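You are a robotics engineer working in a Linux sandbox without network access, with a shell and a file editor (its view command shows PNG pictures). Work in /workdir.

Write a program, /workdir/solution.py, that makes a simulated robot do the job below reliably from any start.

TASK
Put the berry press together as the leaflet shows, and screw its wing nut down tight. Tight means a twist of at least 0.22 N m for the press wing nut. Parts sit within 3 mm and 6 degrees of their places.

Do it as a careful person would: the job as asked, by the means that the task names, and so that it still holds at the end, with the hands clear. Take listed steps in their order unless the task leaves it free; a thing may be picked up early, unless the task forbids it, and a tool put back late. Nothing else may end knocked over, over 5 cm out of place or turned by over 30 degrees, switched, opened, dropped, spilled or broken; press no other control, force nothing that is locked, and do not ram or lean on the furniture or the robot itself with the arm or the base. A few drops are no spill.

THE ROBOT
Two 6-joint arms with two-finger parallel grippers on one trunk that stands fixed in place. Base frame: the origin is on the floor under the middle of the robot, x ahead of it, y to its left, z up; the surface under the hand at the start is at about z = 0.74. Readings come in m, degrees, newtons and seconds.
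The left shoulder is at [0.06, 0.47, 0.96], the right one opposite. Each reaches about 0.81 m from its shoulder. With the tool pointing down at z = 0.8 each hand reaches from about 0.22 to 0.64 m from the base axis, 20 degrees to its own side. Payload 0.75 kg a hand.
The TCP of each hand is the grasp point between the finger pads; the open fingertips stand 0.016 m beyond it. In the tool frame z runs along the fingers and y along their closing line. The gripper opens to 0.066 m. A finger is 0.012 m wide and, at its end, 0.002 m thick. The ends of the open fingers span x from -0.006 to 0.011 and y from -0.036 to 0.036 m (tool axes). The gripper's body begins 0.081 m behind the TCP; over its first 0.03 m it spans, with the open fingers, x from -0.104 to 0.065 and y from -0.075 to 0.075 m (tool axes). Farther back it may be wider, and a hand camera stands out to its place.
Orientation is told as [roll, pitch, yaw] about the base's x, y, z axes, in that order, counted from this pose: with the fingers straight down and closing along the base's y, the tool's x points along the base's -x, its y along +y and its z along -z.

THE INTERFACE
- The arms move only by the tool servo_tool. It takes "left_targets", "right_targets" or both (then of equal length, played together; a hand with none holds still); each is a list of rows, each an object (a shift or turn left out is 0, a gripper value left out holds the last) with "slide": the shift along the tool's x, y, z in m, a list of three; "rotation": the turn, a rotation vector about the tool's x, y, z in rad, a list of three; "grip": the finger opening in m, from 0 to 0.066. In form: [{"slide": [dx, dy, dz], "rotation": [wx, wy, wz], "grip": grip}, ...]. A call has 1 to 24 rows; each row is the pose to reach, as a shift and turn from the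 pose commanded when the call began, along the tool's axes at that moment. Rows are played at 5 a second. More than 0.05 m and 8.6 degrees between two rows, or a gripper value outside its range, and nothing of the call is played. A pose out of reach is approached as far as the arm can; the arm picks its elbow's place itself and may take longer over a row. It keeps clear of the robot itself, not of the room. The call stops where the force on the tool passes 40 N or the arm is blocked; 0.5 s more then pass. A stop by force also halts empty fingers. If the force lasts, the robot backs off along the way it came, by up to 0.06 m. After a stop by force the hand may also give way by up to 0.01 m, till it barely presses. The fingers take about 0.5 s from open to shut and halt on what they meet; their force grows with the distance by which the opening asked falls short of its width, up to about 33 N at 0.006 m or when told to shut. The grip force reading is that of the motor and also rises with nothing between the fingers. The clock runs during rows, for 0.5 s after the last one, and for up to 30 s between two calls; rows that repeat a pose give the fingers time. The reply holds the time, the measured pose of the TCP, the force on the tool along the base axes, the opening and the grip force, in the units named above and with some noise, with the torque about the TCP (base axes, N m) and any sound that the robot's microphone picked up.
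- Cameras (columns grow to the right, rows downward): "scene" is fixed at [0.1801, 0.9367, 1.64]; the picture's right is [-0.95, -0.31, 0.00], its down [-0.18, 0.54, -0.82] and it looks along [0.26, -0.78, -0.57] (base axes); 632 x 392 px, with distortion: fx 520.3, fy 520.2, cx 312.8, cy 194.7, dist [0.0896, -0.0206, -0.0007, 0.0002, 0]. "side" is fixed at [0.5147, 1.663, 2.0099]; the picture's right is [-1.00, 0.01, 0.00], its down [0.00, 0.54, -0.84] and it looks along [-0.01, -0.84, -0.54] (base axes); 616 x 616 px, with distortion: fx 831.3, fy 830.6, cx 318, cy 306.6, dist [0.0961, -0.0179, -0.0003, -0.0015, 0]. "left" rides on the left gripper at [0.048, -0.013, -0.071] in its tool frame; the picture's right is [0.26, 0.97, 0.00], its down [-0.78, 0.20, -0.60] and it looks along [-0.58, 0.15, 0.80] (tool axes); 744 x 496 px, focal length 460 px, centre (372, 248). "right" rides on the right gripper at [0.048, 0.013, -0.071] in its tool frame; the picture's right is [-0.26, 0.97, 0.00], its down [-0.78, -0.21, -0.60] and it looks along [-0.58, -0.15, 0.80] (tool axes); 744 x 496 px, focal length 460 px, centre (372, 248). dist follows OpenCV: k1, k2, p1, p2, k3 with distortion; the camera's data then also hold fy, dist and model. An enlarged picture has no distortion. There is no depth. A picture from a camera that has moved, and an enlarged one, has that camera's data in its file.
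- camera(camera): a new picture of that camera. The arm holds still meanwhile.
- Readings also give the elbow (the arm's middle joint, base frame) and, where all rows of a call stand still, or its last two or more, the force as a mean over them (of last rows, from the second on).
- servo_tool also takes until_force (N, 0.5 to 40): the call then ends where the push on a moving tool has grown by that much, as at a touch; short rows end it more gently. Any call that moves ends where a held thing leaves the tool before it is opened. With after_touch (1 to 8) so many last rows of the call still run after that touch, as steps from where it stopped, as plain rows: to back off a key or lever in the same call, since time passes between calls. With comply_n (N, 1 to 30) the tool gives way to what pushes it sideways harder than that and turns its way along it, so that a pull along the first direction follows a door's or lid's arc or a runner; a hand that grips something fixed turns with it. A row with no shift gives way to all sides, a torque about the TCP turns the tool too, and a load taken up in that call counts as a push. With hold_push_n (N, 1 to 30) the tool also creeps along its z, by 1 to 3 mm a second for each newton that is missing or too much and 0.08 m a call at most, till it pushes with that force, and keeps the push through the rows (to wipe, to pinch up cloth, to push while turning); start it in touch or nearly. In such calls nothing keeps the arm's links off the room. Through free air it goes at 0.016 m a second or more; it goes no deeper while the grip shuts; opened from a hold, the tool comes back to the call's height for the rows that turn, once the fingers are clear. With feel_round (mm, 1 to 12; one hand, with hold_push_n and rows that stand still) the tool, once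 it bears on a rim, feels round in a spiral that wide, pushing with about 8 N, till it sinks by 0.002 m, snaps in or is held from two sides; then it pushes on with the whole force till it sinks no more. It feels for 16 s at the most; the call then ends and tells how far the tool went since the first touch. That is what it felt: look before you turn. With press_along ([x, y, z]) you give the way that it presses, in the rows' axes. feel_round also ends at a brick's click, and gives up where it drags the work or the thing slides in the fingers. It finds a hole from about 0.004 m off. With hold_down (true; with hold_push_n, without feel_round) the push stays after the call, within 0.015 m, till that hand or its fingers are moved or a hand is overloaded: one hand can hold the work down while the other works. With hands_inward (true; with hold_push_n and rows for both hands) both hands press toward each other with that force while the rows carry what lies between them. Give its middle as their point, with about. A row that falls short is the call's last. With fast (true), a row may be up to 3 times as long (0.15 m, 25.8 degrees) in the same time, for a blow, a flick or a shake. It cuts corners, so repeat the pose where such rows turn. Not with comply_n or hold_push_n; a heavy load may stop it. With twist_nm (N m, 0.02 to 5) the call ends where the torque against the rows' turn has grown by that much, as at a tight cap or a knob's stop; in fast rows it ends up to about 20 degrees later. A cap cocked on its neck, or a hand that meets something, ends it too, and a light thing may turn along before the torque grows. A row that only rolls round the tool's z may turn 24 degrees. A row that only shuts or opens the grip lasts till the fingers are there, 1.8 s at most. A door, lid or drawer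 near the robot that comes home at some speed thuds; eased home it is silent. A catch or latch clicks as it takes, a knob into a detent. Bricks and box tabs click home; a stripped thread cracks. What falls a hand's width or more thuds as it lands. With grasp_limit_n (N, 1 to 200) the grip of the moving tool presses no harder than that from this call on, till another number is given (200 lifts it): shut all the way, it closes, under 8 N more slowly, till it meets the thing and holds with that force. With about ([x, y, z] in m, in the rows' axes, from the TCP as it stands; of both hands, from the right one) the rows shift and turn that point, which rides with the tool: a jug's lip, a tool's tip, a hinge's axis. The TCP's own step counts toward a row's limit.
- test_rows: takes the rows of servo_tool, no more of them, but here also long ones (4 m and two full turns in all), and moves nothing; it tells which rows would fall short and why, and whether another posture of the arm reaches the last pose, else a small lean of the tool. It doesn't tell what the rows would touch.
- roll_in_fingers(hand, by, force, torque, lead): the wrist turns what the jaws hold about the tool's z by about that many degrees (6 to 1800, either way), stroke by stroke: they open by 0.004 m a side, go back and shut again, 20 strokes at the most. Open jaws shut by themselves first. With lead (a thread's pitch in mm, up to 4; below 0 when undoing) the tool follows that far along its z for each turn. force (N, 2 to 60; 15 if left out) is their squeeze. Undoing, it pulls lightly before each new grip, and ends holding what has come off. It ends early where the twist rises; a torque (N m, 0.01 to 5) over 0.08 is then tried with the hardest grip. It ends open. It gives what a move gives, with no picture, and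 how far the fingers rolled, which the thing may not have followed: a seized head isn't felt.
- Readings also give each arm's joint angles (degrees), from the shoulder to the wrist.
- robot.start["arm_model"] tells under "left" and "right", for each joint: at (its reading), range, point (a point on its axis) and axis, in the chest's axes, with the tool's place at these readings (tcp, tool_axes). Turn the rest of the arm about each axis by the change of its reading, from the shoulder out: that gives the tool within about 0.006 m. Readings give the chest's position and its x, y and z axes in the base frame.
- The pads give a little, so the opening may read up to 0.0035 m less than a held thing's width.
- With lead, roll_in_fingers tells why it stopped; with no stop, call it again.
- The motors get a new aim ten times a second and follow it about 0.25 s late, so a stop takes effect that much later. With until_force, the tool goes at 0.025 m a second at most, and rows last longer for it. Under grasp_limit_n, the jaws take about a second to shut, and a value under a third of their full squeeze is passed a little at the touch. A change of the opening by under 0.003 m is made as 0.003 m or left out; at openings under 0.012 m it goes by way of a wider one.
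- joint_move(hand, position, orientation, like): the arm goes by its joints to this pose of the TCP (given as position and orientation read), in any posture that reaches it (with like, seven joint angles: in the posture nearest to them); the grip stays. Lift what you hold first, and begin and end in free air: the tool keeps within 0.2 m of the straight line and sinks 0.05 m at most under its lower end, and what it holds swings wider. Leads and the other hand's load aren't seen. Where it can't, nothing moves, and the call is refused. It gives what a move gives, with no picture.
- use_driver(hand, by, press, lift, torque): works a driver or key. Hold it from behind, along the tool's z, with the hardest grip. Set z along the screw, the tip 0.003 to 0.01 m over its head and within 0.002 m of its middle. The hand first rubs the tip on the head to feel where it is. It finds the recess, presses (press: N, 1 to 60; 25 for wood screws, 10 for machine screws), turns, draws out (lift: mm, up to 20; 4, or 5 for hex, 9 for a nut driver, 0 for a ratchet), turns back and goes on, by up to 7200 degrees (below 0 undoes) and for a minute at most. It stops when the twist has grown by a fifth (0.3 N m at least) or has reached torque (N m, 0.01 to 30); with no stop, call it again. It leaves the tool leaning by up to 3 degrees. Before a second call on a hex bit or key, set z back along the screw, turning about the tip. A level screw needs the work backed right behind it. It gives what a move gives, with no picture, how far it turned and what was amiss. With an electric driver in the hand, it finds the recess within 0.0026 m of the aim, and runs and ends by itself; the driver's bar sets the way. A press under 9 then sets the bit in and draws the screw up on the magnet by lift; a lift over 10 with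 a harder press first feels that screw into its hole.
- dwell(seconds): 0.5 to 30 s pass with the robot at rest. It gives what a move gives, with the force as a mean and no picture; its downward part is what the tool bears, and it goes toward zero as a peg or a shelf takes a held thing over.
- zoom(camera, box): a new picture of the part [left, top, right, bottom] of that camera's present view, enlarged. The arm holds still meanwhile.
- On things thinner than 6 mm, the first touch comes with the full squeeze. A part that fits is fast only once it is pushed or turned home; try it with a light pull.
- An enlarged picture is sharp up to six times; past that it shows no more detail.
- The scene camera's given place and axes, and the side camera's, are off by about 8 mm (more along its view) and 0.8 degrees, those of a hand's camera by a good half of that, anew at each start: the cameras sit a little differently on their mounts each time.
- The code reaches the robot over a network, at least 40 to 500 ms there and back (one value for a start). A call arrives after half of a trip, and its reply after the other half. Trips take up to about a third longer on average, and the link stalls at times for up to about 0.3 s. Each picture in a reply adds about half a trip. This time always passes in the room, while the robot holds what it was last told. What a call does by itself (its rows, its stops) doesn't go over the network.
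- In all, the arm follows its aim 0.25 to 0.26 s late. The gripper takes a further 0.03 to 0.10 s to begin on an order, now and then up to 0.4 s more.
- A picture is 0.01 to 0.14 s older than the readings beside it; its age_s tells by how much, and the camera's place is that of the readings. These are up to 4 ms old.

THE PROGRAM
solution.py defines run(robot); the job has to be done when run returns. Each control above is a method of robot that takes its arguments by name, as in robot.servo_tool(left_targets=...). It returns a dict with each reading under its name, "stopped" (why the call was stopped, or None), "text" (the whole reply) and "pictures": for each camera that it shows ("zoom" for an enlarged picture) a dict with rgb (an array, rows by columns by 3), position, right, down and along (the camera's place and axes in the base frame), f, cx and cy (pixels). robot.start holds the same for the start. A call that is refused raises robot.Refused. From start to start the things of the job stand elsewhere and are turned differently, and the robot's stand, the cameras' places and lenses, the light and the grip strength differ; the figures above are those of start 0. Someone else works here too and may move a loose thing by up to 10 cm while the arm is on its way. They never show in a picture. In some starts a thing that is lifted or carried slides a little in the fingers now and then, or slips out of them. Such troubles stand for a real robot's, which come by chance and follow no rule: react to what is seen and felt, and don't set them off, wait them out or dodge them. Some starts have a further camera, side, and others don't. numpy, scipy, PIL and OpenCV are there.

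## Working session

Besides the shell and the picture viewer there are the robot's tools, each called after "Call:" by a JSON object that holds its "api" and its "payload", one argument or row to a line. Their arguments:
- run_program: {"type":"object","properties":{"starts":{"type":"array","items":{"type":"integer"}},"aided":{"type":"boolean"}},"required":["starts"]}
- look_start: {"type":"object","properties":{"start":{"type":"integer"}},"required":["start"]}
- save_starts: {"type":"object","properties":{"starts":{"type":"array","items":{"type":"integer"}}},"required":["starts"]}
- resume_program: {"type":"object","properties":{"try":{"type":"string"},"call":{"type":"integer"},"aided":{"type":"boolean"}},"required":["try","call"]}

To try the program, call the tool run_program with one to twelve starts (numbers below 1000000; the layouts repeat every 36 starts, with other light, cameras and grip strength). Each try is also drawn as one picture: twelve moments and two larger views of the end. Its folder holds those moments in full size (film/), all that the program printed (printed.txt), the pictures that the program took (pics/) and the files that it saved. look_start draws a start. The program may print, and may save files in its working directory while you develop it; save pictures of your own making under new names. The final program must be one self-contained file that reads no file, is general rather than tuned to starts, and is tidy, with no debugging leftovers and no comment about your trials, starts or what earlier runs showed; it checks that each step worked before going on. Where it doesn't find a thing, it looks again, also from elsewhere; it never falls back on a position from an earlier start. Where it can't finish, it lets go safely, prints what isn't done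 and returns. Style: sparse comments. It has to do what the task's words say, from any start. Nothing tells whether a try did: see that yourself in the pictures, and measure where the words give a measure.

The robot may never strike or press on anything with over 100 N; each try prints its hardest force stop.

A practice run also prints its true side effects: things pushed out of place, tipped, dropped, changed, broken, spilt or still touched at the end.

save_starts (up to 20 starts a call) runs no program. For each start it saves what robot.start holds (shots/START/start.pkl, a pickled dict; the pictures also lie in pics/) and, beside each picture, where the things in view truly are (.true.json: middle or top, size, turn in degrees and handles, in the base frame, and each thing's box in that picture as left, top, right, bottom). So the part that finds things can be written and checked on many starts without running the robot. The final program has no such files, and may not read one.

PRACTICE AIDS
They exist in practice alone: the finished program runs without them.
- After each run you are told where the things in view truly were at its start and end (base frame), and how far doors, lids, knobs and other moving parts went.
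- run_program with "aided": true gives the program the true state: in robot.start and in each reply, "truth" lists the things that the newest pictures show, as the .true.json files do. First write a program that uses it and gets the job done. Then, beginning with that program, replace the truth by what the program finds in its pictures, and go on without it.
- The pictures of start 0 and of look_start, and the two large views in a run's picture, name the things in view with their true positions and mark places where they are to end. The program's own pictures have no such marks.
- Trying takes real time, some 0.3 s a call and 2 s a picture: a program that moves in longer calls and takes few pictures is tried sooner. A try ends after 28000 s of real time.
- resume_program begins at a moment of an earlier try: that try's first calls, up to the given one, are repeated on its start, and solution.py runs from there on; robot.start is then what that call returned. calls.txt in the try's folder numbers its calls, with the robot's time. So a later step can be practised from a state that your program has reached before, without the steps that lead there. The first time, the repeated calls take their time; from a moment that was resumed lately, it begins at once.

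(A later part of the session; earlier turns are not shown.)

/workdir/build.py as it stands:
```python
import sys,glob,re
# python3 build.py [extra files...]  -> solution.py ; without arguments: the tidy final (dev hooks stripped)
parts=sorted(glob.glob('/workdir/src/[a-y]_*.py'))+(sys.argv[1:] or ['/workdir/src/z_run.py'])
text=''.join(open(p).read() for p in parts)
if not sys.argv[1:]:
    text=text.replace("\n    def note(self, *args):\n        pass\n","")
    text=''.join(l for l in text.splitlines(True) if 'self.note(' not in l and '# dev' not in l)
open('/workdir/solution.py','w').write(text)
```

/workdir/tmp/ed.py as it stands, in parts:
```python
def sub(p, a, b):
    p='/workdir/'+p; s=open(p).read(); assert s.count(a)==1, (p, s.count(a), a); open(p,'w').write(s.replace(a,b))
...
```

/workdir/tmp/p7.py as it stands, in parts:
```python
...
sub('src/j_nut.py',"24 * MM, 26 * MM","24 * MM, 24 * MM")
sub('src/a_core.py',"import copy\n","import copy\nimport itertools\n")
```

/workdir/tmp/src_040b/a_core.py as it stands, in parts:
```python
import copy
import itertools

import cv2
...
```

```bash
cd /workdir; sed -n '1,121p;164,400p' src/g_cell.py
```

```text
# ---------------------------------------------------------------- the work cell and what is seen in it

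def resting(T, mm, deg):
    """The covariance of a thing at T that may have been shifted or turned on its support."""
    A = np.kron(np.eye(2), T[:3, :3].T)
    height, lean = (0.3, 0.15) if tilt_of(T) < 3 * DEG else (0.8, 1.0)
    return A @ spread([mm, mm, height], [lean, lean, deg]) @ A.T


def pivoted(point, R, mm, deg):
    """The covariance of a pose that may have shifted along the axes R, and turned about them at a point."""
    A = np.block([[R, np.cross(point, R.T).T], [np.zeros((3, 3)), R]])
    return A @ spread(mm, deg) @ A.T


class Thing(Body):
    """A part, with the covariance of its pose; its frame's origin is the middle of its foot.

    symmetry: the turn after which it looks the same (0: round); tumbles: tilts and rolls in which it may come to lie.
    """

    def __init__(self, name, shape, symmetry=0.0, tumbles=((15, 0),), reversible=False, flat=False):
        super().__init__(shape, Frame(np.eye(4)))
        self.name, self.symmetry, self.tumbles, self.reversible, self.flat = name, symmetry, tumbles, reversible, flat
        self.grasps, self.rescues, self.weight = [], [], 0.3
        self.middle, self.skin = (shape.low + shape.high) / 2, shape.skin(0.009)
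        self.cov, self.home, self.placed = None, None, False

    @property
    def centre(self):
        return apply(self.frame.world, self.middle)

    def put(self, T, cov, parent=None):
        self.frame.parent, self.cov = parent, cov
        self.frame.T = np.array(T) if parent is None else inv(parent.world) @ T

    def turns(self):
        return np.arange(0, 2 * np.pi - 0.01, self.symmetry or 10 * DEG)

    def likenesses(self):
        """The changes of pose that leave the thing as it is."""
        ends = [np.eye(4)] + [pose(2 * self.middle, rot(EX * np.pi))] * self.reversible
        return [end @ upright((0, 0, 0), turn) for end in ends for turn in self.turns()]

    def rests(self, tumbles=((0, 0),), pitch=15 * DEG):
        """Poses in which the thing lies on the plane z = 0, with its middle above the origin."""
        poses = []
        for tilt, roll in tumbles:
            period = (self.symmetry or pitch) if tilt == 0 else np.pi if tilt == 90 and self.reversible else 2 * np.pi
            for yaw in np.arange(0, period - 0.01, pitch):
                R = rot(EZ * yaw) @ rot(EX * tilt * DEG) @ rot(EZ * roll * DEG)
                poses.append(pose(-R @ self.middle * [1, 1, 0] - EZ * (self.skin @ R[2]).min(), R))
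        return poses


class Eye:
    """A camera that stands in the room."""

    def __init__(self, robot, name):
        self.robot, self.name = robot, name
        picture = robot.start['pictures'][name]
        self.whole, self.bulge = View(picture), picture.get('dist', [0])[0]
        self.frame, self.cov = self.whole.frame, spread([10, 10, 14], 0.8)

    def picture(self, centre, radius):
        """An enlarged view of a ball, or None if that is out of sight."""
        whole = self.whole
        uv, depth = whole.project(centre)
        if not whole.inside(uv, 0):
            return None
        off = uv - whole.centre
        uv = whole.centre + off * (1 + self.bulge * (off @ off) / whole.f ** 2)
        half = whole.size * np.clip(radius * whole.f / depth / whole.size.min(), 1 / 12, 0.5)
        uv = np.clip(uv, half, whole.size - half)
        reply = self.robot.zoom(camera=self.name, box=np.r_[uv - half, uv + half].tolist())
        return View(reply['pictures']['zoom'], self.frame)


class Cell:
    def __init__(self, robot):
        self.hands = []
        self.left, self.right = Hand(robot, 'left', self.hands), Hand(robot, 'right', self.hands)
        self.eyes = [Eye(robot, name) for name in ('scene', 'side') if name in robot.start['pictures']]
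        self.table = TABLE
        self.base, self.rack = Thing('base', base_shape(), 2 * np.pi), Thing('rack', rack_shape(True), np.pi)
        self.grid = Thing('drain grid', turned_shape([(43.6, 4), (14, 20)]))
        self.hoop = Thing('basket hoop', hoop_shape(), np.pi)
        self.plate = Thing('pressing plate', turned_shape([(46.8, 11.5), (14.8, 85)], 1.0), tumbles=((15, 0), (114, 0)))
        self.block = Thing('pressing block', ring_shape(24.95, 32, 1), tumbles=((15, 0), (90, 0)), reversible=True)
        self.collar = Thing('thrust collar', ring_shape(19, 11, 0), reversible=True)
        self.nut = Thing('wing nut', nut_shape(), np.pi, ((15, 0), (116, 0), (97, 17), (97, -17)))
        self.parts = [self.grid, self.hoop, self.plate, self.block, self.collar, self.nut]
        self.staves = []
        self.marks = [self.base, self.rack]
        self.things = self.marks + self.parts
        self.trunk = Body(Shape(), Frame(np.eye(4)))
        self.trunk.shape.block(pose([-0.1, 0, 0.5]), [0.62, 1.4, 0.87])

    def other(self, hand):
        return self.right if hand is self.left else self.left

    def known(self):
        return [thing for thing in self.things if thing.cov is not None]

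    def space(self, hand, ignore=(), width=None, load=None, others=None):
        obstacles = [t for t in self.known() if t is not hand.held and t not in ignore]
        if load is None and hand.held:
            load = apply(hand.held.frame.T, hand.held.skin)
        others = self.other(hand).bodies if others is None else others
        return Space(hand, obstacles + others + [self.trunk], self.table, width, load)

    def make_room(self, hand, poses):
        """Takes the other hand aside if it stands near any of the poses."""
        other, load = self.other(hand), apply(hand.held.frame.T, hand.held.skin) if hand.held else None
        if Space(hand, other.bodies, -np.inf, OPEN, load).clearance(hand.error.solve(np.array(poses))).min() < 0.02:
            others = hand.bodies + [body for T in poses for body in hand.bodies_at(T)]
            aside = self.viewpoints(other, poses[-1][:3, 3], (0.21, 0.27), (15, 30), others=others)
            self.go(other, aside[0] if aside else self.rest_pose(other))

            if any(view.frame is eye.frame for view in views):
                free[eye.frame] = eye.cov + spread(0.1, 0.005)
        return free

    def attempt(self, views, subjects, reach=None, seed=0, start=()):
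        """Fits the views and moves nothing; the fit keeps the poses that it found."""
        fit = Fit(views, self.stage(views, subjects))
        for frame in start:
            frame.T = start[frame]
        fit.run(reach, seed)
        for frame, T in zip(fit.frames, fit.prior):
            fit.result[frame], frame.T = frame.T, T
        return fit

    def adopt(self, fit, subjects):
        for frame, T in fit.result.items():
            frame.T = T
        places = [thing.frame.world for thing in subjects]
        for hand in self.hands:
            if hand.tool in fit.frames:
                hand.error.learn(hand.q, hand.tool.T, fit.covariance(hand.tool))
                hand.refresh()
        for eye in self.eyes:
            if eye.frame in fit.frames:
                eye.cov = fit.covariance(eye.frame)
        for thing, T in zip(subjects, places):
            thing.put(T, fit.covariance(thing.frame), thing.frame.parent)

    def see(self, views, subjects=(), least=0.45, reach=None):
        """Fits the views and takes over the result, unless too few of the expected edges were there."""
        for seed in range(3):
            fit = self.attempt(views, subjects, reach, seed)
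            if all(share > least and amount > 12 for share, amount in map(fit.share, subjects or [None])):
                self.adopt(fit, subjects)
                return True
        return False

    def scan(self, views, thing, cov):
        """Turns a thing about its axis to the angle at which it fits the views best."""
        T, fits = thing.frame.world, []
        for angle in np.arange(0, thing.symmetry, 5 * DEG):
            thing.put(T @ upright((0, 0, 0), wrap(angle, thing.symmetry)), cov)
            fits.append(self.attempt(views, [thing], reach=0))
        thing.put(max(fits, key=lambda fit: fit.evidence(thing)).result[thing.frame], cov)

    def viewpoints(self, hand, point, distances=(0.22, 0.28), slopes=(35, 50), near=None, others=None):
        """Reachable, free tool poses whose camera sees a point above its fingertips; the handiest first."""
        space, found = self.space(hand, width=OPEN, others=others), []
        near = hand.q if near is None else hand.error.solve(near)
        towards = hand.bearing(point)
        sight = unit(mm(0, 0, 45) - hand.camera.T[:3, 3])
        rise = np.arctan2(-sight[0], sight[2])
        for bearing in towards + np.radians(range(-75, 76, 15)):
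            for distance in distances:
                for slope in np.radians(slopes):
                    R = leaning(bearing, np.pi / 2 - slope - rise)
                    T = pose(point - R @ (hand.camera.T[:3, 3] + distance * sight), R)
                    room, clear = space.rate(T[None])
                    if room > 3 * DEG and clear > 0.025:
                        found.append((space.length(near, hand.error.solve(T)), T))
        return [T for _, T in sorted(found, key=lambda item: item[0])]

    def look_at(self, hand, point, distances, slopes):
        self.go(hand, (self.viewpoints(hand, point, distances, slopes) or [self.rest_pose(hand)])[0], OPEN)

    def calibrate(self, hand):
        """Finds where the camera truly sits on the hand, from the fingers in its picture."""
        for attempt in range(6):
            view = hand.picture()
            view.bodies = hand.fingers
            hand.camera.T = hand.given_mount.copy()
            if Fit([view], {hand.camera: spread([3, 3, 6], 0.35)}).run(80, attempt).share()[0] > 0.8:
                return
            self.go(hand, shifted(self.rest_pose(hand), [0.05 + 0.03 * attempt, 0, -0.015 * attempt]))
        raise Trouble('the %s camera does not show its fingers' % hand.name)

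    def search(self, thing, view, middle, radius, spacing):
        """Looks for a thing that stands on the table in one view, and takes over the best place that fits."""
        finder, reach = Finder(view, np.r_[middle[:2], self.table], spacing), 4 * spacing * view.f / view.project(middle)[1]
        was, best, thing.cov = (thing.frame.world, thing.cov), (0.66, None), None
        self.stage([view], [])
        for score, T in finder.best(thing.shape, thing.rests(), radius):
            if score < 0.24:
                break
            thing.put(T, resting(T, 5, 8))
            fit = self.attempt([view], [thing], reach)
            share, amount = fit.share(thing)
            view.bodies, view.screens = [thing], []
            share *= min(1, 1.4 * amount / view.edges(thing, whole=True)[4].sum())
            if share > best[0]:
                best = share, fit.result[thing.frame]
        if best[1] is not None:
            thing.put(best[1], resting(best[1], 5, 8))
            if self.see([view], [thing], reach=reach):
                return True
        thing.put(*was)
        return False

    def prospects(self, places, radius):
        """Views of the places, one after another: from the room's cameras, then from the hands."""
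        for eye in self.eyes:
            for place in places:
                view = eye.picture(place, radius)
                if view:
                    yield view, place
        for pick in (0, -1):
            for place in places:
                hand = self.left if place[1] > 0 else self.right
                poses = self.viewpoints(hand, place, (0.28, 0.34), (50, 62))
                if poses:
                    self.go(hand, poses[pick])
                    yield hand.picture(), place

    def locate(self, things, places, radius=0.15, spacing=2.5 * MM):
        """Finds things that stand on the table near any of the places."""
        missing = list(things)
        for view, place in self.prospects(places, radius):
            for thing in list(missing):
                if self.search(thing, view, place, 1.6 * radius, spacing):
                    missing.remove(thing)
            if not missing:
                return
        raise Trouble('cannot find the ' + ', the '.join(thing.name for thing in missing))

    def still(self, view):
        """Pins a view down, with all that stands in its way now, so that the hands may move on."""
        self.see([view])
        view.frame = Frame(view.frame.world)
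        view.bodies, view.screens = [], [Body(b.shape, Frame(b.frame.world)) for b in view.bodies + view.screens]
        return view

    def views_of(self, place):
        """Still views of a place from the room's cameras and from two or three poses of the hands."""
        views, taken = [self.still(view) for view in self.zooms(place, 0.16)], []
        near, far = sorted(self.hands, key=lambda hand: np.linalg.norm(hand.chain.shoulder - place))
        for hand in (near, near, far):
            poses = self.viewpoints(hand, place, (0.26, 0.32), (48, 62))
            if poses:
                taken.append(max(poses, key=lambda T: min([np.linalg.norm((T - U)[:3, 3]) for U in taken], default=0)))
                self.go(hand, taken[-1], OPEN)
                views.append(self.still(hand.picture()))
                self.rest(hand)
        return views

    def clashes(self, thing, T):
        """Whether a thing at T would reach into the table or into something that stands firm."""
        points = apply(T, thing.skin)
        firm = [t for t in self.known() if t is not thing and (t.placed or t in self.marks)]
        depths = np.min([t.shape.distance(apply(inv(t.frame.world), points)) for t in firm], 0)
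        return points[:, 2].min() < self.table - 4 * MM or (depths < 0).mean() > 0.25

    def track_down(self, thing, views, place, guesses=()):
        """Looks for a thing in any pose and at any height near a place, in still views from several sides."""
        finders = [Finder(view, place, 4 * MM, view.screens) for view in views]

        def candidates(rests):
            found = []
            for finder in finders:
                for _, T in finder.best(thing.shape, rests, 0.16, 30):
                    ray = finder.view.frame.T[:3, 3] - apply(T, thing.middle)
                    shifts = np.outer(np.arange(0, min(0.2, 0.5 * ray[2]), 3 * MM) / ray[2], ray)
                    scores = sum(other.scores(thing.shape, T, shifts) for other in finders)
                    found.append((scores.max(), shifted(T, shifts[scores.argmax()])))
            return [T for _, T in distinct(found, 6, 8 * MM)]

        def trial(T, seed):
            free = {view.frame: spread(0.3, 0.06) for view in views}
            for mm, deg in ((4, [6, 6, 12]), (1.5, [2, 2, 5])):
                thing.put(T, None)
                fit = Fit(views, {thing.frame: pivoted(thing.middle, np.eye(3), mm, deg), **free}).run(seed=seed)
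                T, novel = thing.frame.T, np.concatenate([f.unexplained[f.cells(thing)] for f in finders])
                for frame, prior in zip(fit.frames, fit.prior):
                    frame.T = prior
            seen = sum(share > 0.55 and amount > 20 for share, amount in fit.support.values())
            possible = seen > 1 and novel.mean() > 0.55 and not self.clashes(thing, T)
            return fit.evidence(thing) * possible, fit.share()[0], T, fit.covariance(thing.frame)

        for view in views:
            view.bodies = [thing]
        best = 0, 0
        for stage in (lambda: guesses, lambda: candidates(thing.rests()),
                      lambda: candidates(thing.rests(thing.tumbles, 7.5 * DEG))):
            best = max([best] + [trial(T, seed) for T in stage() for seed in range(2)], key=first)
            if best[1] > 0.75:
                break
        if best[1] > 0.64:
            thing.put(*best[2:])
        return best[1] > 0.64

    def survey(self):
        for hand in self.hands:
            hand.anchor()
            self.rest(hand)
            self.calibrate(hand)
        area = [np.array([x, y, self.table]) for y in (0, -0.25, 0.25, -0.45, 0.45) for x in (0.5, 0.68)]
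        self.locate([self.base], area, 0.2, 5 * MM)
        self.table = self.base.frame.T[2, 3]
        for eye in self.eyes:
            eye.cov = spread([10, 10, 14], 0.8)
            for radius in (0.25, 0.14):
                view = eye.picture(self.base.centre, radius)
                if view:
                    self.see([view])
        for hand in self.hands:
            self.train(hand)
        self.locate([self.rack], area[4:] + area[:4], 0.2, 5 * MM)
        self.look_at(self.left, self.rack.centre, (0.28, 0.34), (35, 50))
        self.rack.cov = resting(self.rack.frame.T, 2, 0.5)
        self.see([self.left.picture()] + self.zooms(self.rack.centre, 0.2), [self.rack])
        self.rest(self.left)
        self.unpack()
        self.locate(self.parts, area[2:4] + area[6:8] + area[:2] + area[4:6] + area[8:])

    def unpack(self):
        """Tells the staves apart from their rack."""
        self.rack.shape, shape = rack_shape(), stave_shape()
        tumbles = [(tilt, roll) for tilt in (90, 78, 65, 50, 35, 20) for roll in (0, 90)]
        for x, y in RACK_SLOTS:
            self.staves.append(Thing('stave', shape, np.pi, tumbles, reversible=True, flat=True))
            self.staves[-1].put(self.rack.frame.T @ upright([x, y, RACK_FLOOR], np.pi / 2), spread(0.7, 0.5))
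        self.things += self.staves

    def train(self, hand):
        """Learns the arm's errors from a few different views of the press's base."""
        point, seen = apply(self.base.frame.T, [0, 0, FLOOR]), []
        for _ in range(8):
            poses = self.viewpoints(hand, point, (0.26, 0.32), (38, 55))
            if seen:
                Q = hand.error.solve(np.array(poses))
                poses = [poses[np.argmax(np.linalg.norm(Q[:, None] - seen, axis=2).min(1))]]
            self.go(hand, poses[0])
            seen.append(hand.q)
            if self.see([hand.picture()], least=0.6) and len(seen) >= 3:
                return self.rest(hand)
        raise Trouble('the %s hand cannot make out the base' % hand.name)
```

```bash
cd /workdir; python3 - <<'E'
import sys; sys.path.insert(0,'tmp')
from ed import sub
sub('src/a_core.py','''import copy
import itertools
''','''"""Puts the berry press together and screws its wing nut tight.

Edge models of the parts are fitted to the pictures; the same fits teach each arm's errors.
One hand places a part while the other one watches, and every part is checked on its seat.
"""
import copy
import itertools
''')
E
python3 build.py; python3 -c "import solution"; grep -n "note\|truth\|open(\|pickle\|# dev" solution.py; python3 -m pyflakes solution.py 2>&1 | head; wc -l solution.py; grep -n "#" solution.py | grep -v "# ----"; awk 'length>130' solution.py | wc -l; cp solution.py tmp/final_042.py; cat src/c_shapes.py | head -70
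```

```text
python3.13: No module named pyflakes
2410 solution.py
119:        self.edges = np.zeros((0, 14))  # point, tangent, two face normals, rounding, weight
755:        self.limits[0, 2] = 14 * DEG  # short of the stretched elbow
756:        self.limits[0, 4] = 10 * DEG  # short of the straight wrist
2195:THREAD = 10 * MM  # from where the nut meets the thread down to its seat
2381:        press.fit(press.hoop, Seat(T, HOOP_LEDGE, drops=[3 * MM]))  # pressed down, it would drag the staves
0


# ---------------------------------------------------------------- the things (sizes in mm)

TABLE = 0.74
SOCKET_RADIUS, FLOOR, SOCKET_TOP, ROD_TOP = 56 * MM, 40 * MM, 54.2 * MM, 205 * MM
PLATE_SEAT, BLOCK_SEAT, COLLAR_SEAT, NUT_SEAT = np.array([60, 145, 177, 188]) * MM
STAVE = np.array([30, 10, 110]) * MM
RACK_FLOOR = 8 * MM
RACK_SLOTS = [(i * 48 * MM, j * 64 * MM) for j in (1, 0, -1) for i in (-1, 0, 1)]
LUG_RADIUS, HOOP_LEDGE = 59.8 * MM, 15.8 * MM


def mm(*values):
    return np.array(values, float) * MM


def base_shape():
    s = Shape(2.5 * MM)
    s.box(pose(mm(0, 0, 5.4)), mm(199.8, 210.1, 10.8), 1.5 * MM, bottom=0.3)
    for x in (-87.1, 87.1):
        for y in (-92, 92):
            s.circle(4 * MM, 13.6 * MM, mm(x, y))
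    for r, z, w in ((84.7, 53.1, 1), (80.7, 53.1, 1), (84.7, 41.2, 1), (80.7, 40, 0.3), (3.9, 205, 1)):
        s.circle(r * MM, z * MM, weight=w)
    s.tube(*mm(80.7, 84.7, 41.2, 53.1))
    s.tube(*mm(0, 82.7, 37, 40))
    s.tube(*mm(0, 5.85, 40, 203))
    s.barrel(5.85 * MM, mm(0, 0, 40), mm(0, 0, 203))
    s.block(pose(mm(-96, 0, 43.5)), mm(24, 9, 9))
    for k in range(9):
        T = upright((0, 0, 0), np.pi + k * 40 * DEG)
        for r, half, z, w in ((45.9, 16.7, 54.2, 1), (66.1, 18.3, 54.2, 1), (45.9, 16.7, 40, 0.4),
                              (50.5, 15.5, 52.6, 0.7), (61.4, 15.5, 52.6, 0.7)):
            s.line(apply(T, mm(r, -half, z)), apply(T, mm(r, half, z)), weight=w)
        for y in (-1, 1):
            s.line(apply(T, mm(50.5, y * 15.5, 52.6)), apply(T, mm(61.4, y * 15.5, 52.6)), weight=0.7)
            s.line(apply(T, mm(52.5, y * 18.3, 54.2)), apply(T, mm(66.1, y * 18.3, 54.2)), weight=0.7)
            s.block(T @ pose(mm(56, y * 16.9, 46.3)), mm(11, 2.8, 12.6))
        s.block(T @ pose(mm(48.2, 0, 46.3)), mm(4.6, 33.4, 12.6))
        s.block(T @ pose(mm(63.7, 0, 46.3)), mm(4.7, 36.6, 12.6))
    return s


def rack_shape(full=False):
    s = Shape(2.5 * MM)
    s.box(pose(mm(0, 0, 3.9)), mm(132.1, 190.3, 7.7), 1.5 * MM, bottom=0.4)
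    for x, y in RACK_SLOTS:
        s.box(pose([x, y, 14 * MM]), mm(21.8, 36.7, 12), bottom=0.3, weight=0.7)
        if full:
            s.box(pose([x, y, RACK_FLOOR + STAVE[2] / 2]), STAVE[[1, 0, 2]], bottom=0)
    return s


def stave_shape():
    s = Shape(1.5 * MM)
    s.box(pose([0, 0, STAVE[2] / 2]), mm(30.1, 9.9, 110), 0.8 * MM)
    return s


def turned_shape(steps, bevel=0.0):
    s, low = Shape(1.5 * MM), 0.0
    if bevel:
        s.circle((steps[0][0] - bevel) * MM, 0, weight=0.6)
        s.tube(*mm(6.6, steps[0][0] - bevel, 0, bevel))
        low = bevel * MM
    for r, z in np.array(steps) * MM:
        s.circle(r, z)
        s.circle(r, low, weight=0.4)
        s.barrel(r, [0, 0, low], [0, 0, z])
```

Call:
{"api": "run_program", "payload": {
  "starts": [262,263,264,265,266,267,268,269,270,271,272,273]
}}

```text
start 262: the program ran to its end; ended at 2314 s after 1214 calls; force stops 0; side effects: none; picture: runs/042_start262/film.png
truly, at the start (base frame, m): press stave middle [0.502, 0.284, 0.803], turned -90.0 degrees; press stave middle [0.502, 0.22, 0.803], turned -90.0 degrees; press stave middle [0.502, 0.156, 0.803], turned -90.0 degrees; press stave middle [0.55, 0.284, 0.803], turned -90.0 degrees; press stave middle [0.55, 0.22, 0.803], turned -90.0 degrees; press stave middle [0.55, 0.156, 0.803], turned -90.0 degrees; press stave middle [0.598, 0.284, 0.803], turned -90.0 degrees; press stave middle [0.598, 0.22, 0.803], turned -90.0 degrees; press stave middle [0.598, 0.156, 0.803], turned -90.0 degrees; drain grid middle [0.649, -0.241, 0.75], turned -57.0 degrees; basket hoop middle [0.496, -0.267, 0.758], turned -94.0 degrees; pressing plate middle [0.416, -0.433, 0.783], turned -82.0 degrees; pressing block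 middle [0.62, -0.352, 0.756], turned -65.0 degrees; thrust collar middle [0.676, -0.454, 0.745], turned -79.0 degrees; press wing nut middle [0.701, -0.383, 0.758], turned -87.0 degrees
truly, at the end (base frame, m): press stave middle [0.582, -0.031, 0.835], turned -70.0 degrees; press stave middle [0.558, -0.098, 0.835], turned -151.0 degrees; press stave middle [0.474, -0.05, 0.835], turned -90.0 degrees; press stave middle [0.558, -0.002, 0.835], turned -30.0 degrees; press stave middle [0.52, 0.005, 0.835], turned 10.0 degrees; press stave middle [0.52, -0.105, 0.835], turned 170.0 degrees; press stave middle [0.582, -0.069, 0.835], turned -110.0 degrees; press stave middle [0.487, -0.086, 0.835], turned -50.0 degrees; press stave middle [0.488, -0.014, 0.835], turned -130.0 degrees; drain grid middle [0.53, -0.05, 0.79], turned -98.0 degrees; basket hoop middle [0.529, -0.049, 0.893], turned -90.0 degrees; pressing plate middle [0.529, -0.05, 0.842], turned 8.0 degrees; pressing block middle [0.531, -0.05, 0.901], turned -45.0 degrees; thrust collar middle [0.531, -0.049, 0.922], turned -30.0 degrees; press wing nut middle [0.53, -0.05, 0.946], turned -120.0 degrees
The press is put together and its wing nut is tight.

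start 263: the program ran to its end; ended at 2262 s after 1239 calls; force stops 0; side effects: none; picture: runs/042_start263/film.png
truly, at the start (base frame, m): press stave middle [0.502, 0.284, 0.803], turned -90.0 degrees; press stave middle [0.502, 0.22, 0.803], turned -90.0 degrees; press stave middle [0.502, 0.156, 0.803], turned -90.0 degrees; press stave middle [0.55, 0.284, 0.803], turned -90.0 degrees; press stave middle [0.55, 0.22, 0.803], turned -90.0 degrees; press stave middle [0.55, 0.156, 0.803], turned -90.0 degrees; press stave middle [0.598, 0.284, 0.803], turned -90.0 degrees; press stave middle [0.598, 0.22, 0.803], turned -90.0 degrees; press stave middle [0.598, 0.156, 0.803], turned -90.0 degrees; drain grid middle [0.65, -0.252, 0.75], turned -66.0 degrees; basket hoop middle [0.479, -0.263, 0.758], turned -78.0 degrees; pressing plate middle [0.481, -0.419, 0.783], turned -98.0 degrees; pressing block middle [0.62, -0.388, 0.756], turned -90.0 degrees; thrust collar middle [0.603, -0.476, 0.745], turned -85.0 degrees; press wing nut middle [0.717, -0.402, 0.758], turned -85.0 degrees
truly, at the end (base frame, m): press stave middle [0.583, -0.031, 0.835], turned -69.0 degrees; press stave middle [0.558, -0.099, 0.835], turned -150.0 degrees; press stave middle [0.474, -0.05, 0.835], turned -90.0 degrees; press stave middle [0.558, -0.001, 0.835], turned -30.0 degrees; press stave middle [0.52, 0.005, 0.835], turned 10.0 degrees; press stave middle [0.521, -0.105, 0.835], turned 170.0 degrees; press stave middle [0.583, -0.069, 0.835], turned -110.0 degrees; press stave middle [0.487, -0.086, 0.835], turned -50.0 degrees; press stave middle [0.487, -0.014, 0.835], turned -130.0 degrees; drain grid middle [0.53, -0.051, 0.79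], turned -99.0 degrees; basket hoop middle [0.53, -0.05, 0.893], turned -90.0 degrees; pressing plate middle [0.529, -0.049, 0.842], turned -169.0 degrees; pressing block middle [0.531, -0.049, 0.901], turned 0.0 degrees; thrust collar middle [0.53, -0.05, 0.922], turned -36.0 degrees; press wing nut middle [0.53, -0.05, 0.946], turned -109.0 degrees
the right arm was stopped: stopped in row 8 (right hand): the held thing left the tool; the commanded pose is now the measured one
The press is put together and its wing nut is tight.

start 264: the program ran to its end; ended at 2087 s after 1205 calls; force stops 0; side effects: none; picture: runs/042_start264/film.png
truly, at the start (base frame, m): press stave middle [0.502, 0.284, 0.803], turned -90.0 degrees; press stave middle [0.502, 0.22, 0.803], turned -90.0 degrees; press stave middle [0.502, 0.156, 0.803], turned -90.0 degrees; press stave middle [0.55, 0.284, 0.803], turned -90.0 degrees; press stave middle [0.55, 0.22, 0.803], turned -90.0 degrees; press stave middle [0.55, 0.156, 0.803], turned -90.0 degrees; press stave middle [0.598, 0.284, 0.803], turned -90.0 degrees; press stave middle [0.598, 0.22, 0.803], turned -90.0 degrees; press stave middle [0.598, 0.156, 0.803], turned -90.0 degrees; drain grid middle [0.671, -0.239, 0.75], turned -94.0 degrees; basket hoop middle [0.517, -0.258, 0.758], turned -91.0 degrees; pressing plate middle [0.48, -0.444, 0.783], turned -111.0 degrees; pressing block middle [0.593, -0.371, 0.756], turned -89.0 degrees; thrust collar middle [0.588, -0.44, 0.745], turned -103.0 degrees; press wing nut middle [0.704, -0.344, 0.758], turned -114.0 degrees
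truly, at the end (base frame, m): press stave middle [0.583, -0.031, 0.835], turned -70.0 degrees; press stave middle [0.558, -0.099, 0.835], turned -150.0 degrees; press stave middle [0.474, -0.05, 0.835], turned -90.0 degrees; press stave middle [0.558, -0.002, 0.835], turned -31.0 degrees; press stave middle [0.52, 0.005, 0.835], turned 9.0 degrees; press stave middle [0.521, -0.105, 0.835], turned 170.0 degrees; press stave middle [0.582, -0.069, 0.835], turned -110.0 degrees; press stave middle [0.487, -0.085, 0.835], turned -50.0 degrees; press stave middle [0.487, -0.014, 0.835], turned -130.0 degrees; drain grid middle [0.53, -0.05, 0.79], turned -136.0 degrees; basket hoop middle [0.529, -0.05, 0.893], turned -90.0 degrees; pressing plate middle [0.529, -0.05, 0.842], turned -173.0 degrees; pressing block middle [0.529, -0.05, 0.901], turned 19.0 degrees; thrust collar middle [0.53, -0.049, 0.922], turned -65.0 degrees; press wing nut middle [0.53, -0.05, 0.946], turned -106.0 degrees
The press is put together and its wing nut is tight.

start 265: the program ran to its end; ended at 2201 s after 1239 calls; force stops 0; side effects: none; picture: runs/042_start265/film.png
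truly, at the start (base frame, m): press stave middle [0.502, 0.284, 0.803], turned -90.0 degrees; press stave middle [0.502, 0.22, 0.803], turned -90.0 degrees; press stave middle [0.502, 0.156, 0.803], turned -90.0 degrees; press stave middle [0.55, 0.284, 0.803], turned -90.0 degrees; press stave middle [0.55, 0.22, 0.803], turned -90.0 degrees; press stave middle [0.55, 0.156, 0.803], turned -90.0 degrees; press stave middle [0.598, 0.284, 0.803], turned -90.0 degrees; press stave middle [0.598, 0.22, 0.803], turned -90.0 degrees; press stave middle [0.598, 0.156, 0.803], turned -90.0 degrees; drain grid middle [0.653, -0.232, 0.75], turned -82.0 degrees; basket hoop middle [0.44, -0.269, 0.758], turned -94.0 degrees; pressing plate middle [0.452, -0.456, 0.783], turned -94.0 degrees; pressing block middle [0.603, -0.336, 0.756], turned -75.0 degrees; thrust collar middle [0.579, -0.432, 0.745], turned -101.0 degrees; press wing nut middle [0.692, -0.381, 0.758], turned -90.0 degrees
truly, at the end (base frame, m): press stave middle [0.582, -0.031, 0.835], turned -70.0 degrees; press stave middle [0.558, -0.098, 0.835], turned -150.0 degrees; press stave middle [0.474, -0.05, 0.835], turned -90.0 degrees; press stave middle [0.558, -0.002, 0.835], turned -31.0 degrees; press stave middle [0.521, 0.005, 0.835], turned 10.0 degrees; press stave middle [0.52, -0.106, 0.835], turned 170.0 degrees; press stave middle [0.583, -0.069, 0.835], turned -110.0 degrees; press stave middle [0.487, -0.087, 0.835], turned -50.0 degrees; press stave middle [0.487, -0.014, 0.835], turned -130.0 degrees; drain grid middle [0.529, -0.05, 0.79], turned -71.0 degrees; basket hoop middle [0.528, -0.051, 0.893], turned 90.0 degrees; pressing plate middle [0.529, -0.049, 0.842], turned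 -170.0 degrees; pressing block middle [0.529, -0.051, 0.901], turned 14.0 degrees; thrust collar middle [0.53, -0.051, 0.922], turned 8.0 degrees; press wing nut middle [0.53, -0.05, 0.946], turned -119.0 degrees
The press is put together and its wing nut is tight.

start 266: the program ran to its end; ended at 2333 s after 1276 calls; force stops 0; side effects: none; picture: runs/042_start266/film.png
truly, at the start (base frame, m): press stave middle [0.502, 0.284, 0.803], turned -90.0 degrees; press stave middle [0.502, 0.22, 0.803], turned -90.0 degrees; press stave middle [0.502, 0.156, 0.803], turned -90.0 degrees; press stave middle [0.55, 0.284, 0.803], turned -90.0 degrees; press stave middle [0.55, 0.22, 0.803], turned -90.0 degrees; press stave middle [0.55, 0.156, 0.803], turned -90.0 degrees; press stave middle [0.598, 0.284, 0.803], turned -90.0 degrees; press stave middle [0.598, 0.22, 0.803], turned -90.0 degrees; press stave middle [0.598, 0.156, 0.803], turned -90.0 degrees; drain grid middle [0.589, -0.256, 0.75], turned -85.0 degrees; basket hoop middle [0.446, -0.265, 0.758], turned -95.0 degrees; pressing plate middle [0.449, -0.461, 0.783], turned -114.0 degrees; pressing block middle [0.587, -0.368, 0.756], turned -58.0 degrees; thrust collar middle [0.686, -0.454, 0.745], turned -56.0 degrees; press wing nut middle [0.709, -0.324, 0.758], turned -95.0 degrees
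truly, at the end (base frame, m): press stave middle [0.583, -0.031, 0.835], turned -70.0 degrees; press stave middle [0.558, -0.099, 0.835], turned -150.0 degrees; press stave middle [0.474, -0.05, 0.835], turned -90.0 degrees; press stave middle [0.558, -0.002, 0.835], turned -30.0 degrees; press stave middle [0.521, 0.005, 0.835], turned 10.0 degrees; press stave middle [0.52, -0.105, 0.835], turned 170.0 degrees; press stave middle [0.582, -0.069, 0.835], turned -110.0 degrees; press stave middle [0.487, -0.086, 0.835], turned -49.0 degrees; press stave middle [0.488, -0.014, 0.835], turned -130.0 degrees; drain grid middle [0.53, -0.049, 0.79], turned -141.0 degrees; basket hoop middle [0.53, -0.05, 0.893], turned 90.0 degrees; pressing plate middle [0.529, -0.051, 0.842], turned -179.0 degrees; pressing block middle [0.53, -0.051, 0.901], turned 49.0 degrees; thrust collar middle [0.531, -0.051, 0.922], turned 4.0 degrees; press wing nut middle [0.53, -0.05, 0.946], turned -119.0 degrees
the right arm was stopped: stopped in row 9 (right hand): the held thing left the tool; the commanded pose is now the measured one
The press is put together and its wing nut is tight.

start 267: the program ran to its end; ended at 2372 s after 1258 calls; force stops 0; side effects: none; picture: runs/042_start267/film.png
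truly, at the start (base frame, m): press stave middle [0.502, 0.284, 0.803], turned -90.0 degrees; press stave middle [0.502, 0.22, 0.803], turned -90.0 degrees; press stave middle [0.502, 0.156, 0.803], turned -90.0 degrees; press stave middle [0.55, 0.284, 0.803], turned -90.0 degrees; press stave middle [0.55, 0.22, 0.803], turned -90.0 degrees; press stave middle [0.55, 0.156, 0.803], turned -90.0 degrees; press stave middle [0.598, 0.284, 0.803], turned -90.0 degrees; press stave middle [0.598, 0.22, 0.803], turned -90.0 degrees; press stave middle [0.598, 0.156, 0.803], turned -90.0 degrees; drain grid middle [0.666, -0.252, 0.75], turned -92.0 degrees; basket hoop middle [0.501, -0.275, 0.758], turned -71.0 degrees; pressing plate middle [0.42, -0.44, 0.783], turned -104.0 degrees; pressing block middle [0.575, -0.412, 0.756], turned -61.0 degrees; thrust collar middle [0.614, -0.49, 0.745], turned -79.0 degrees; press wing nut middle [0.712, -0.369, 0.758], turned -107.0 degrees
truly, at the end (base frame, m): press stave middle [0.582, -0.031, 0.835], turned -70.0 degrees; press stave middle [0.558, -0.099, 0.835], turned -150.0 degrees; press stave middle [0.474, -0.05, 0.835], turned -90.0 degrees; press stave middle [0.558, -0.002, 0.835], turned -31.0 degrees; press stave middle [0.521, 0.005, 0.835], turned 9.0 degrees; press stave middle [0.521, -0.106, 0.835], turned 170.0 degrees; press stave middle [0.582, -0.069, 0.835], turned -109.0 degrees; press stave middle [0.487, -0.086, 0.835], turned -51.0 degrees; press stave middle [0.487, -0.014, 0.835], turned -130.0 degrees; drain grid middle [0.53, -0.051, 0.79], turned -131.0 degrees; basket hoop middle [0.53, -0.051, 0.893], turned -90.0 degrees; pressing plate middle [0.53, -0.049, 0.842], turned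 -13.0 degrees; pressing block middle [0.529, -0.05, 0.901], turned -67.0 degrees; thrust collar middle [0.531, -0.05, 0.922], turned -99.0 degrees; press wing nut middle [0.53, -0.05, 0.946], turned -108.0 degrees
the pressing block is not where it was
The press is put together and its wing nut is tight.

start 268: the program ran to its end; ended at 2132 s after 1225 calls; force stops 0; side effects: none; picture: runs/042_start268/film.png
truly, at the start (base frame, m): press stave middle [0.502, 0.284, 0.803], turned -90.0 degrees; press stave middle [0.502, 0.22, 0.803], turned -90.0 degrees; press stave middle [0.502, 0.156, 0.803], turned -90.0 degrees; press stave middle [0.55, 0.284, 0.803], turned -90.0 degrees; press stave middle [0.55, 0.22, 0.803], turned -90.0 degrees; press stave middle [0.55, 0.156, 0.803], turned -90.0 degrees; press stave middle [0.598, 0.284, 0.803], turned -90.0 degrees; press stave middle [0.598, 0.22, 0.803], turned -90.0 degrees; press stave middle [0.598, 0.156, 0.803], turned -90.0 degrees; drain grid middle [0.622, -0.251, 0.75], turned -109.0 degrees; basket hoop middle [0.461, -0.268, 0.758], turned -106.0 degrees; pressing plate middle [0.465, -0.436, 0.783], turned -123.0 degrees; pressing block middle [0.574, -0.404, 0.756], turned -96.0 degrees; thrust collar middle [0.659, -0.425, 0.745], turned -93.0 degrees; press wing nut middle [0.711, -0.35, 0.758], turned -87.0 degrees
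truly, at the end (base frame, m): press stave middle [0.582, -0.031, 0.835], turned -69.0 degrees; press stave middle [0.558, -0.099, 0.835], turned -150.0 degrees; press stave middle [0.474, -0.05, 0.835], turned -90.0 degrees; press stave middle [0.558, -0.001, 0.835], turned -30.0 degrees; press stave middle [0.52, 0.005, 0.835], turned 10.0 degrees; press stave middle [0.52, -0.105, 0.835], turned 170.0 degrees; press stave middle [0.582, -0.069, 0.835], turned -110.0 degrees; press stave middle [0.487, -0.086, 0.835], turned -50.0 degrees; press stave middle [0.487, -0.014, 0.835], turned -130.0 degrees; drain grid middle [0.53, -0.05, 0.79], turned -150.0 degrees; basket hoop middle [0.53, -0.05, 0.893], turned 89.0 degrees; pressing plate middle [0.53, -0.049, 0.842], turned -44.0 degrees; pressing block middle [0.53, -0.049, 0.901], turned -96.0 degrees; thrust collar middle [0.53, -0.05, 0.922], turned 22.0 degrees; press wing nut middle [0.53, -0.05, 0.946], turned -109.0 degrees
the basket hoop is not where it was
The press is put together and its wing nut is tight.

start 269: the program ran to its end; ended at 2525 s after 1194 calls; force stops 0; side effects: none; picture: runs/042_start269/film.png
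truly, at the start (base frame, m): press stave middle [0.502, 0.284, 0.803], turned -90.0 degrees; press stave middle [0.502, 0.22, 0.803], turned -90.0 degrees; press stave middle [0.502, 0.156, 0.803], turned -90.0 degrees; press stave middle [0.55, 0.284, 0.803], turned -90.0 degrees; press stave middle [0.55, 0.22, 0.803], turned -90.0 degrees; press stave middle [0.55, 0.156, 0.803], turned -90.0 degrees; press stave middle [0.598, 0.284, 0.803], turned -90.0 degrees; press stave middle [0.598, 0.22, 0.803], turned -90.0 degrees; press stave middle [0.598, 0.156, 0.803], turned -90.0 degrees; drain grid middle [0.668, -0.253, 0.75], turned -87.0 degrees; basket hoop middle [0.483, -0.279, 0.758], turned -57.0 degrees; pressing plate middle [0.516, -0.444, 0.783], turned -101.0 degrees; pressing block middle [0.63, -0.366, 0.756], turned -89.0 degrees; thrust collar middle [0.64, -0.449, 0.745], turned -115.0 degrees; press wing nut middle [0.71, -0.35, 0.758], turned -91.0 degrees
truly, at the end (base frame, m): press stave middle [0.583, -0.031, 0.835], turned -70.0 degrees; press stave middle [0.558, -0.099, 0.835], turned -150.0 degrees; press stave middle [0.474, -0.05, 0.835], turned -90.0 degrees; press stave middle [0.558, -0.002, 0.835], turned -30.0 degrees; press stave middle [0.52, 0.005, 0.835], turned 10.0 degrees; press stave middle [0.52, -0.105, 0.835], turned 171.0 degrees; press stave middle [0.583, -0.069, 0.835], turned -109.0 degrees; press stave middle [0.487, -0.086, 0.835], turned -50.0 degrees; press stave middle [0.487, -0.014, 0.835], turned -130.0 degrees; drain grid middle [0.53, -0.05, 0.79], turned -62.0 degrees; basket hoop middle [0.53, -0.051, 0.893], turned -90.0 degrees; pressing plate middle [0.53, -0.049, 0.842], turned -162.0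 degrees; pressing block middle [0.53, -0.05, 0.901], turned -77.0 degrees; thrust collar middle [0.53, -0.05, 0.922], turned -4.0 degrees; press wing nut middle [0.53, -0.05, 0.946], turned -121.0 degrees
The press is put together and its wing nut is tight.

start 270: the program ran to its end; ended at 2540 s after 1196 calls; force stops 0; side effects: none; picture: runs/042_start270/film.png
truly, at the start (base frame, m): press stave middle [0.502, 0.284, 0.803], turned -90.0 degrees; press stave middle [0.502, 0.22, 0.803], turned -90.0 degrees; press stave middle [0.502, 0.156, 0.803], turned -90.0 degrees; press stave middle [0.55, 0.284, 0.803], turned -90.0 degrees; press stave middle [0.55, 0.22, 0.803], turned -90.0 degrees; press stave middle [0.55, 0.156, 0.803], turned -90.0 degrees; press stave middle [0.598, 0.284, 0.803], turned -90.0 degrees; press stave middle [0.598, 0.22, 0.803], turned -90.0 degrees; press stave middle [0.598, 0.156, 0.803], turned -90.0 degrees; drain grid middle [0.644, -0.212, 0.75], turned -79.0 degrees; basket hoop middle [0.493, -0.257, 0.758], turned -89.0 degrees; pressing plate middle [0.436, -0.434, 0.783], turned -59.0 degrees; pressing block middle [0.674, -0.348, 0.756], turned -93.0 degrees; thrust collar middle [0.565, -0.453, 0.745], turned -98.0 degrees; press wing nut middle [0.629, -0.445, 0.758], turned -114.0 degrees
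truly, at the end (base frame, m): press stave middle [0.583, -0.031, 0.835], turned -69.0 degrees; press stave middle [0.558, -0.099, 0.835], turned -150.0 degrees; press stave middle [0.474, -0.05, 0.835], turned -90.0 degrees; press stave middle [0.558, -0.001, 0.835], turned -30.0 degrees; press stave middle [0.52, 0.005, 0.835], turned 9.0 degrees; press stave middle [0.521, -0.105, 0.835], turned 170.0 degrees; press stave middle [0.582, -0.069, 0.835], turned -110.0 degrees; press stave middle [0.488, -0.086, 0.835], turned -50.0 degrees; press stave middle [0.487, -0.014, 0.835], turned -131.0 degrees; drain grid middle [0.53, -0.05, 0.79], turned -121.0 degrees; basket hoop middle [0.529, -0.05, 0.893], turned -90.0 degrees; pressing plate middle [0.53, -0.049, 0.842], turned -135.0 degrees; pressing block middle [0.531, -0.049, 0.901], turned -44.0 degrees; thrust collar middle [0.53, -0.05, 0.922], turned -59.0 degrees; press wing nut middle [0.53, -0.05, 0.946], turned -118.0 degrees
The press is put together and its wing nut is tight.

start 271: the program ran to its end; ended at 2210 s after 1252 calls; force stops 0; side effects: none; picture: runs/042_start271/film.png
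truly, at the start (base frame, m): press stave middle [0.502, 0.284, 0.803], turned -90.0 degrees; press stave middle [0.502, 0.22, 0.803], turned -90.0 degrees; press stave middle [0.502, 0.156, 0.803], turned -90.0 degrees; press stave middle [0.55, 0.284, 0.803], turned -90.0 degrees; press stave middle [0.55, 0.22, 0.803], turned -90.0 degrees; press stave middle [0.55, 0.156, 0.803], turned -90.0 degrees; press stave middle [0.598, 0.284, 0.803], turned -90.0 degrees; press stave middle [0.598, 0.22, 0.803], turned -90.0 degrees; press stave middle [0.598, 0.156, 0.803], turned -90.0 degrees; drain grid middle [0.673, -0.246, 0.75], turned -100.0 degrees; basket hoop middle [0.411, -0.241, 0.758], turned -111.0 degrees; pressing plate middle [0.389, -0.429, 0.783], turned -68.0 degrees; pressing block middle [0.55, -0.289, 0.756], turned -83.0 degrees; thrust collar middle [0.532, -0.433, 0.745], turned -80.0 degrees; press wing nut middle [0.624, -0.435, 0.758], turned -52.0 degrees
truly, at the end (base frame, m): press stave middle [0.583, -0.031, 0.835], turned -70.0 degrees; press stave middle [0.557, -0.098, 0.835], turned -150.0 degrees; press stave middle [0.474, -0.05, 0.835], turned -90.0 degrees; press stave middle [0.558, -0.002, 0.835], turned -30.0 degrees; press stave middle [0.521, 0.005, 0.835], turned 10.0 degrees; press stave middle [0.52, -0.105, 0.835], turned 170.0 degrees; press stave middle [0.582, -0.069, 0.835], turned -110.0 degrees; press stave middle [0.487, -0.086, 0.835], turned -49.0 degrees; press stave middle [0.488, -0.014, 0.835], turned -130.0 degrees; drain grid middle [0.53, -0.05, 0.79], turned -92.0 degrees; basket hoop middle [0.53, -0.05, 0.893], turned 90.0 degrees; pressing plate middle [0.529, -0.05, 0.842], turned -141.0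 degrees; pressing block middle [0.531, -0.05, 0.901], turned -93.0 degrees; thrust collar middle [0.53, -0.051, 0.922], turned -51.0 degrees; press wing nut middle [0.53, -0.05, 0.946], turned 60.0 degrees
the right arm was stopped: stopped in row 9 (right hand): the held thing left the tool; the commanded pose is now the measured one
The press is put together and its wing nut is tight.

start 272: the program ran to its end; ended at 2532 s after 1231 calls; force stops 0; side effects: none; picture: runs/042_start272/film.png
truly, at the start (base frame, m): press stave middle [0.502, 0.284, 0.803], turned -90.0 degrees; press stave middle [0.502, 0.22, 0.803], turned -90.0 degrees; press stave middle [0.502, 0.156, 0.803], turned -90.0 degrees; press stave middle [0.55, 0.284, 0.803], turned -90.0 degrees; press stave middle [0.55, 0.22, 0.803], turned -90.0 degrees; press stave middle [0.55, 0.156, 0.803], turned -90.0 degrees; press stave middle [0.598, 0.284, 0.803], turned -90.0 degrees; press stave middle [0.598, 0.22, 0.803], turned -90.0 degrees; press stave middle [0.598, 0.156, 0.803], turned -90.0 degrees; drain grid middle [0.644, -0.248, 0.75], turned -75.0 degrees; basket hoop middle [0.482, -0.252, 0.758], turned -96.0 degrees; pressing plate middle [0.517, -0.412, 0.783], turned -80.0 degrees; pressing block middle [0.628, -0.381, 0.756], turned -83.0 degrees; thrust collar middle [0.614, -0.449, 0.745], turned -88.0 degrees; press wing nut middle [0.721, -0.363, 0.758], turned -78.0 degrees
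truly, at the end (base frame, m): press stave middle [0.582, -0.031, 0.835], turned -69.0 degrees; press stave middle [0.558, -0.099, 0.835], turned -150.0 degrees; press stave middle [0.474, -0.05, 0.835], turned -90.0 degrees; press stave middle [0.558, -0.001, 0.835], turned -30.0 degrees; press stave middle [0.52, 0.005, 0.835], turned 10.0 degrees; press stave middle [0.52, -0.105, 0.835], turned 170.0 degrees; press stave middle [0.582, -0.069, 0.835], turned -110.0 degrees; press stave middle [0.487, -0.086, 0.835], turned -50.0 degrees; press stave middle [0.487, -0.014, 0.835], turned -130.0 degrees; drain grid middle [0.531, -0.05, 0.79], turned -118.0 degrees; basket hoop middle [0.531, -0.05, 0.893], turned -89.0 degrees; pressing plate middle [0.529, -0.05, 0.842], turned -135.0 degrees; pressing block middle [0.53, -0.05, 0.901], turned -64.0 degrees; thrust collar middle [0.529, -0.051, 0.922], turned -118.0 degrees; press wing nut middle [0.53, -0.05, 0.946], turned 60.0 degrees
The press is put together and its wing nut is tight.

start 273: the program ran to its end; ended at 2190 s after 1236 calls; force stops 0; side effects: none; picture: runs/042_start273/film.png
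truly, at the start (base frame, m): press stave middle [0.502, 0.284, 0.803], turned -90.0 degrees; press stave middle [0.502, 0.22, 0.803], turned -90.0 degrees; press stave middle [0.502, 0.156, 0.803], turned -90.0 degrees; press stave middle [0.55, 0.284, 0.803], turned -90.0 degrees; press stave middle [0.55, 0.22, 0.803], turned -90.0 degrees; press stave middle [0.55, 0.156, 0.803], turned -90.0 degrees; press stave middle [0.598, 0.284, 0.803], turned -90.0 degrees; press stave middle [0.598, 0.22, 0.803], turned -90.0 degrees; press stave middle [0.598, 0.156, 0.803], turned -90.0 degrees; drain grid middle [0.603, -0.225, 0.75], turned -99.0 degrees; basket hoop middle [0.458, -0.264, 0.758], turned -84.0 degrees; pressing plate middle [0.458, -0.413, 0.783], turned -77.0 degrees; pressing block middle [0.609, -0.363, 0.756], turned -97.0 degrees; thrust collar middle [0.649, -0.447, 0.745], turned -60.0 degrees; press wing nut middle [0.704, -0.341, 0.758], turned -103.0 degrees
truly, at the end (base frame, m): press stave middle [0.583, -0.031, 0.835], turned -70.0 degrees; press stave middle [0.558, -0.098, 0.835], turned -150.0 degrees; press stave middle [0.474, -0.05, 0.835], turned -90.0 degrees; press stave middle [0.558, -0.001, 0.835], turned -30.0 degrees; press stave middle [0.52, 0.005, 0.835], turned 10.0 degrees; press stave middle [0.521, -0.105, 0.835], turned 170.0 degrees; press stave middle [0.583, -0.069, 0.835], turned -110.0 degrees; press stave middle [0.487, -0.086, 0.835], turned -50.0 degrees; press stave middle [0.487, -0.014, 0.835], turned -130.0 degrees; drain grid middle [0.53, -0.05, 0.79], turned -158.0 degrees; basket hoop middle [0.529, -0.05, 0.893], turned -90.0 degrees; pressing plate middle [0.529, -0.049, 0.842], turned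 -133.0 degrees; pressing block middle [0.531, -0.049, 0.901], turned -7.0 degrees; thrust collar middle [0.53, -0.05, 0.922], turned -9.0 degrees; press wing nut middle [0.53, -0.05, 0.946], turned -107.0 degrees
The press is put together and its wing nut is tight.
```

```bash
cd /workdir; cmp solution.py tmp/final_042.py && cmp solution.py runs/042_start273/solution.py && echo same; for r in runs/042_start*; do echo "$r: $(cat $r/printed.txt | cut -c1-110 | tr '\n' '|')"; done
```

```text
same
runs/042_start262: The press is put together and its wing nut is tight.|
runs/042_start263: the right arm was stopped: stopped in row 8 (right hand): the held thing left the tool; the commanded pose is |The press is put together and its wing nut is tight.|
runs/042_start264: The press is put together and its wing nut is tight.|
runs/042_start265: The press is put together and its wing nut is tight.|
runs/042_start266: the right arm was stopped: stopped in row 9 (right hand): the held thing left the tool; the commanded pose is |The press is put together and its wing nut is tight.|
runs/042_start267: the pressing block is not where it was|The press is put together and its wing nut is tight.|
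runs/042_start268: the basket hoop is not where it was|The press is put together and its wing nut is tight.|
runs/042_start269: The press is put together and its wing nut is tight.|
runs/042_start270: The press is put together and its wing nut is tight.|
runs/042_start271: the right arm was stopped: stopped in row 9 (right hand): the held thing left the tool; the commanded pose is |The press is put together and its wing nut is tight.|
runs/042_start272: The press is put together and its wing nut is tight.|
runs/042_start273: The press is put together and its wing nut is tight.|
```

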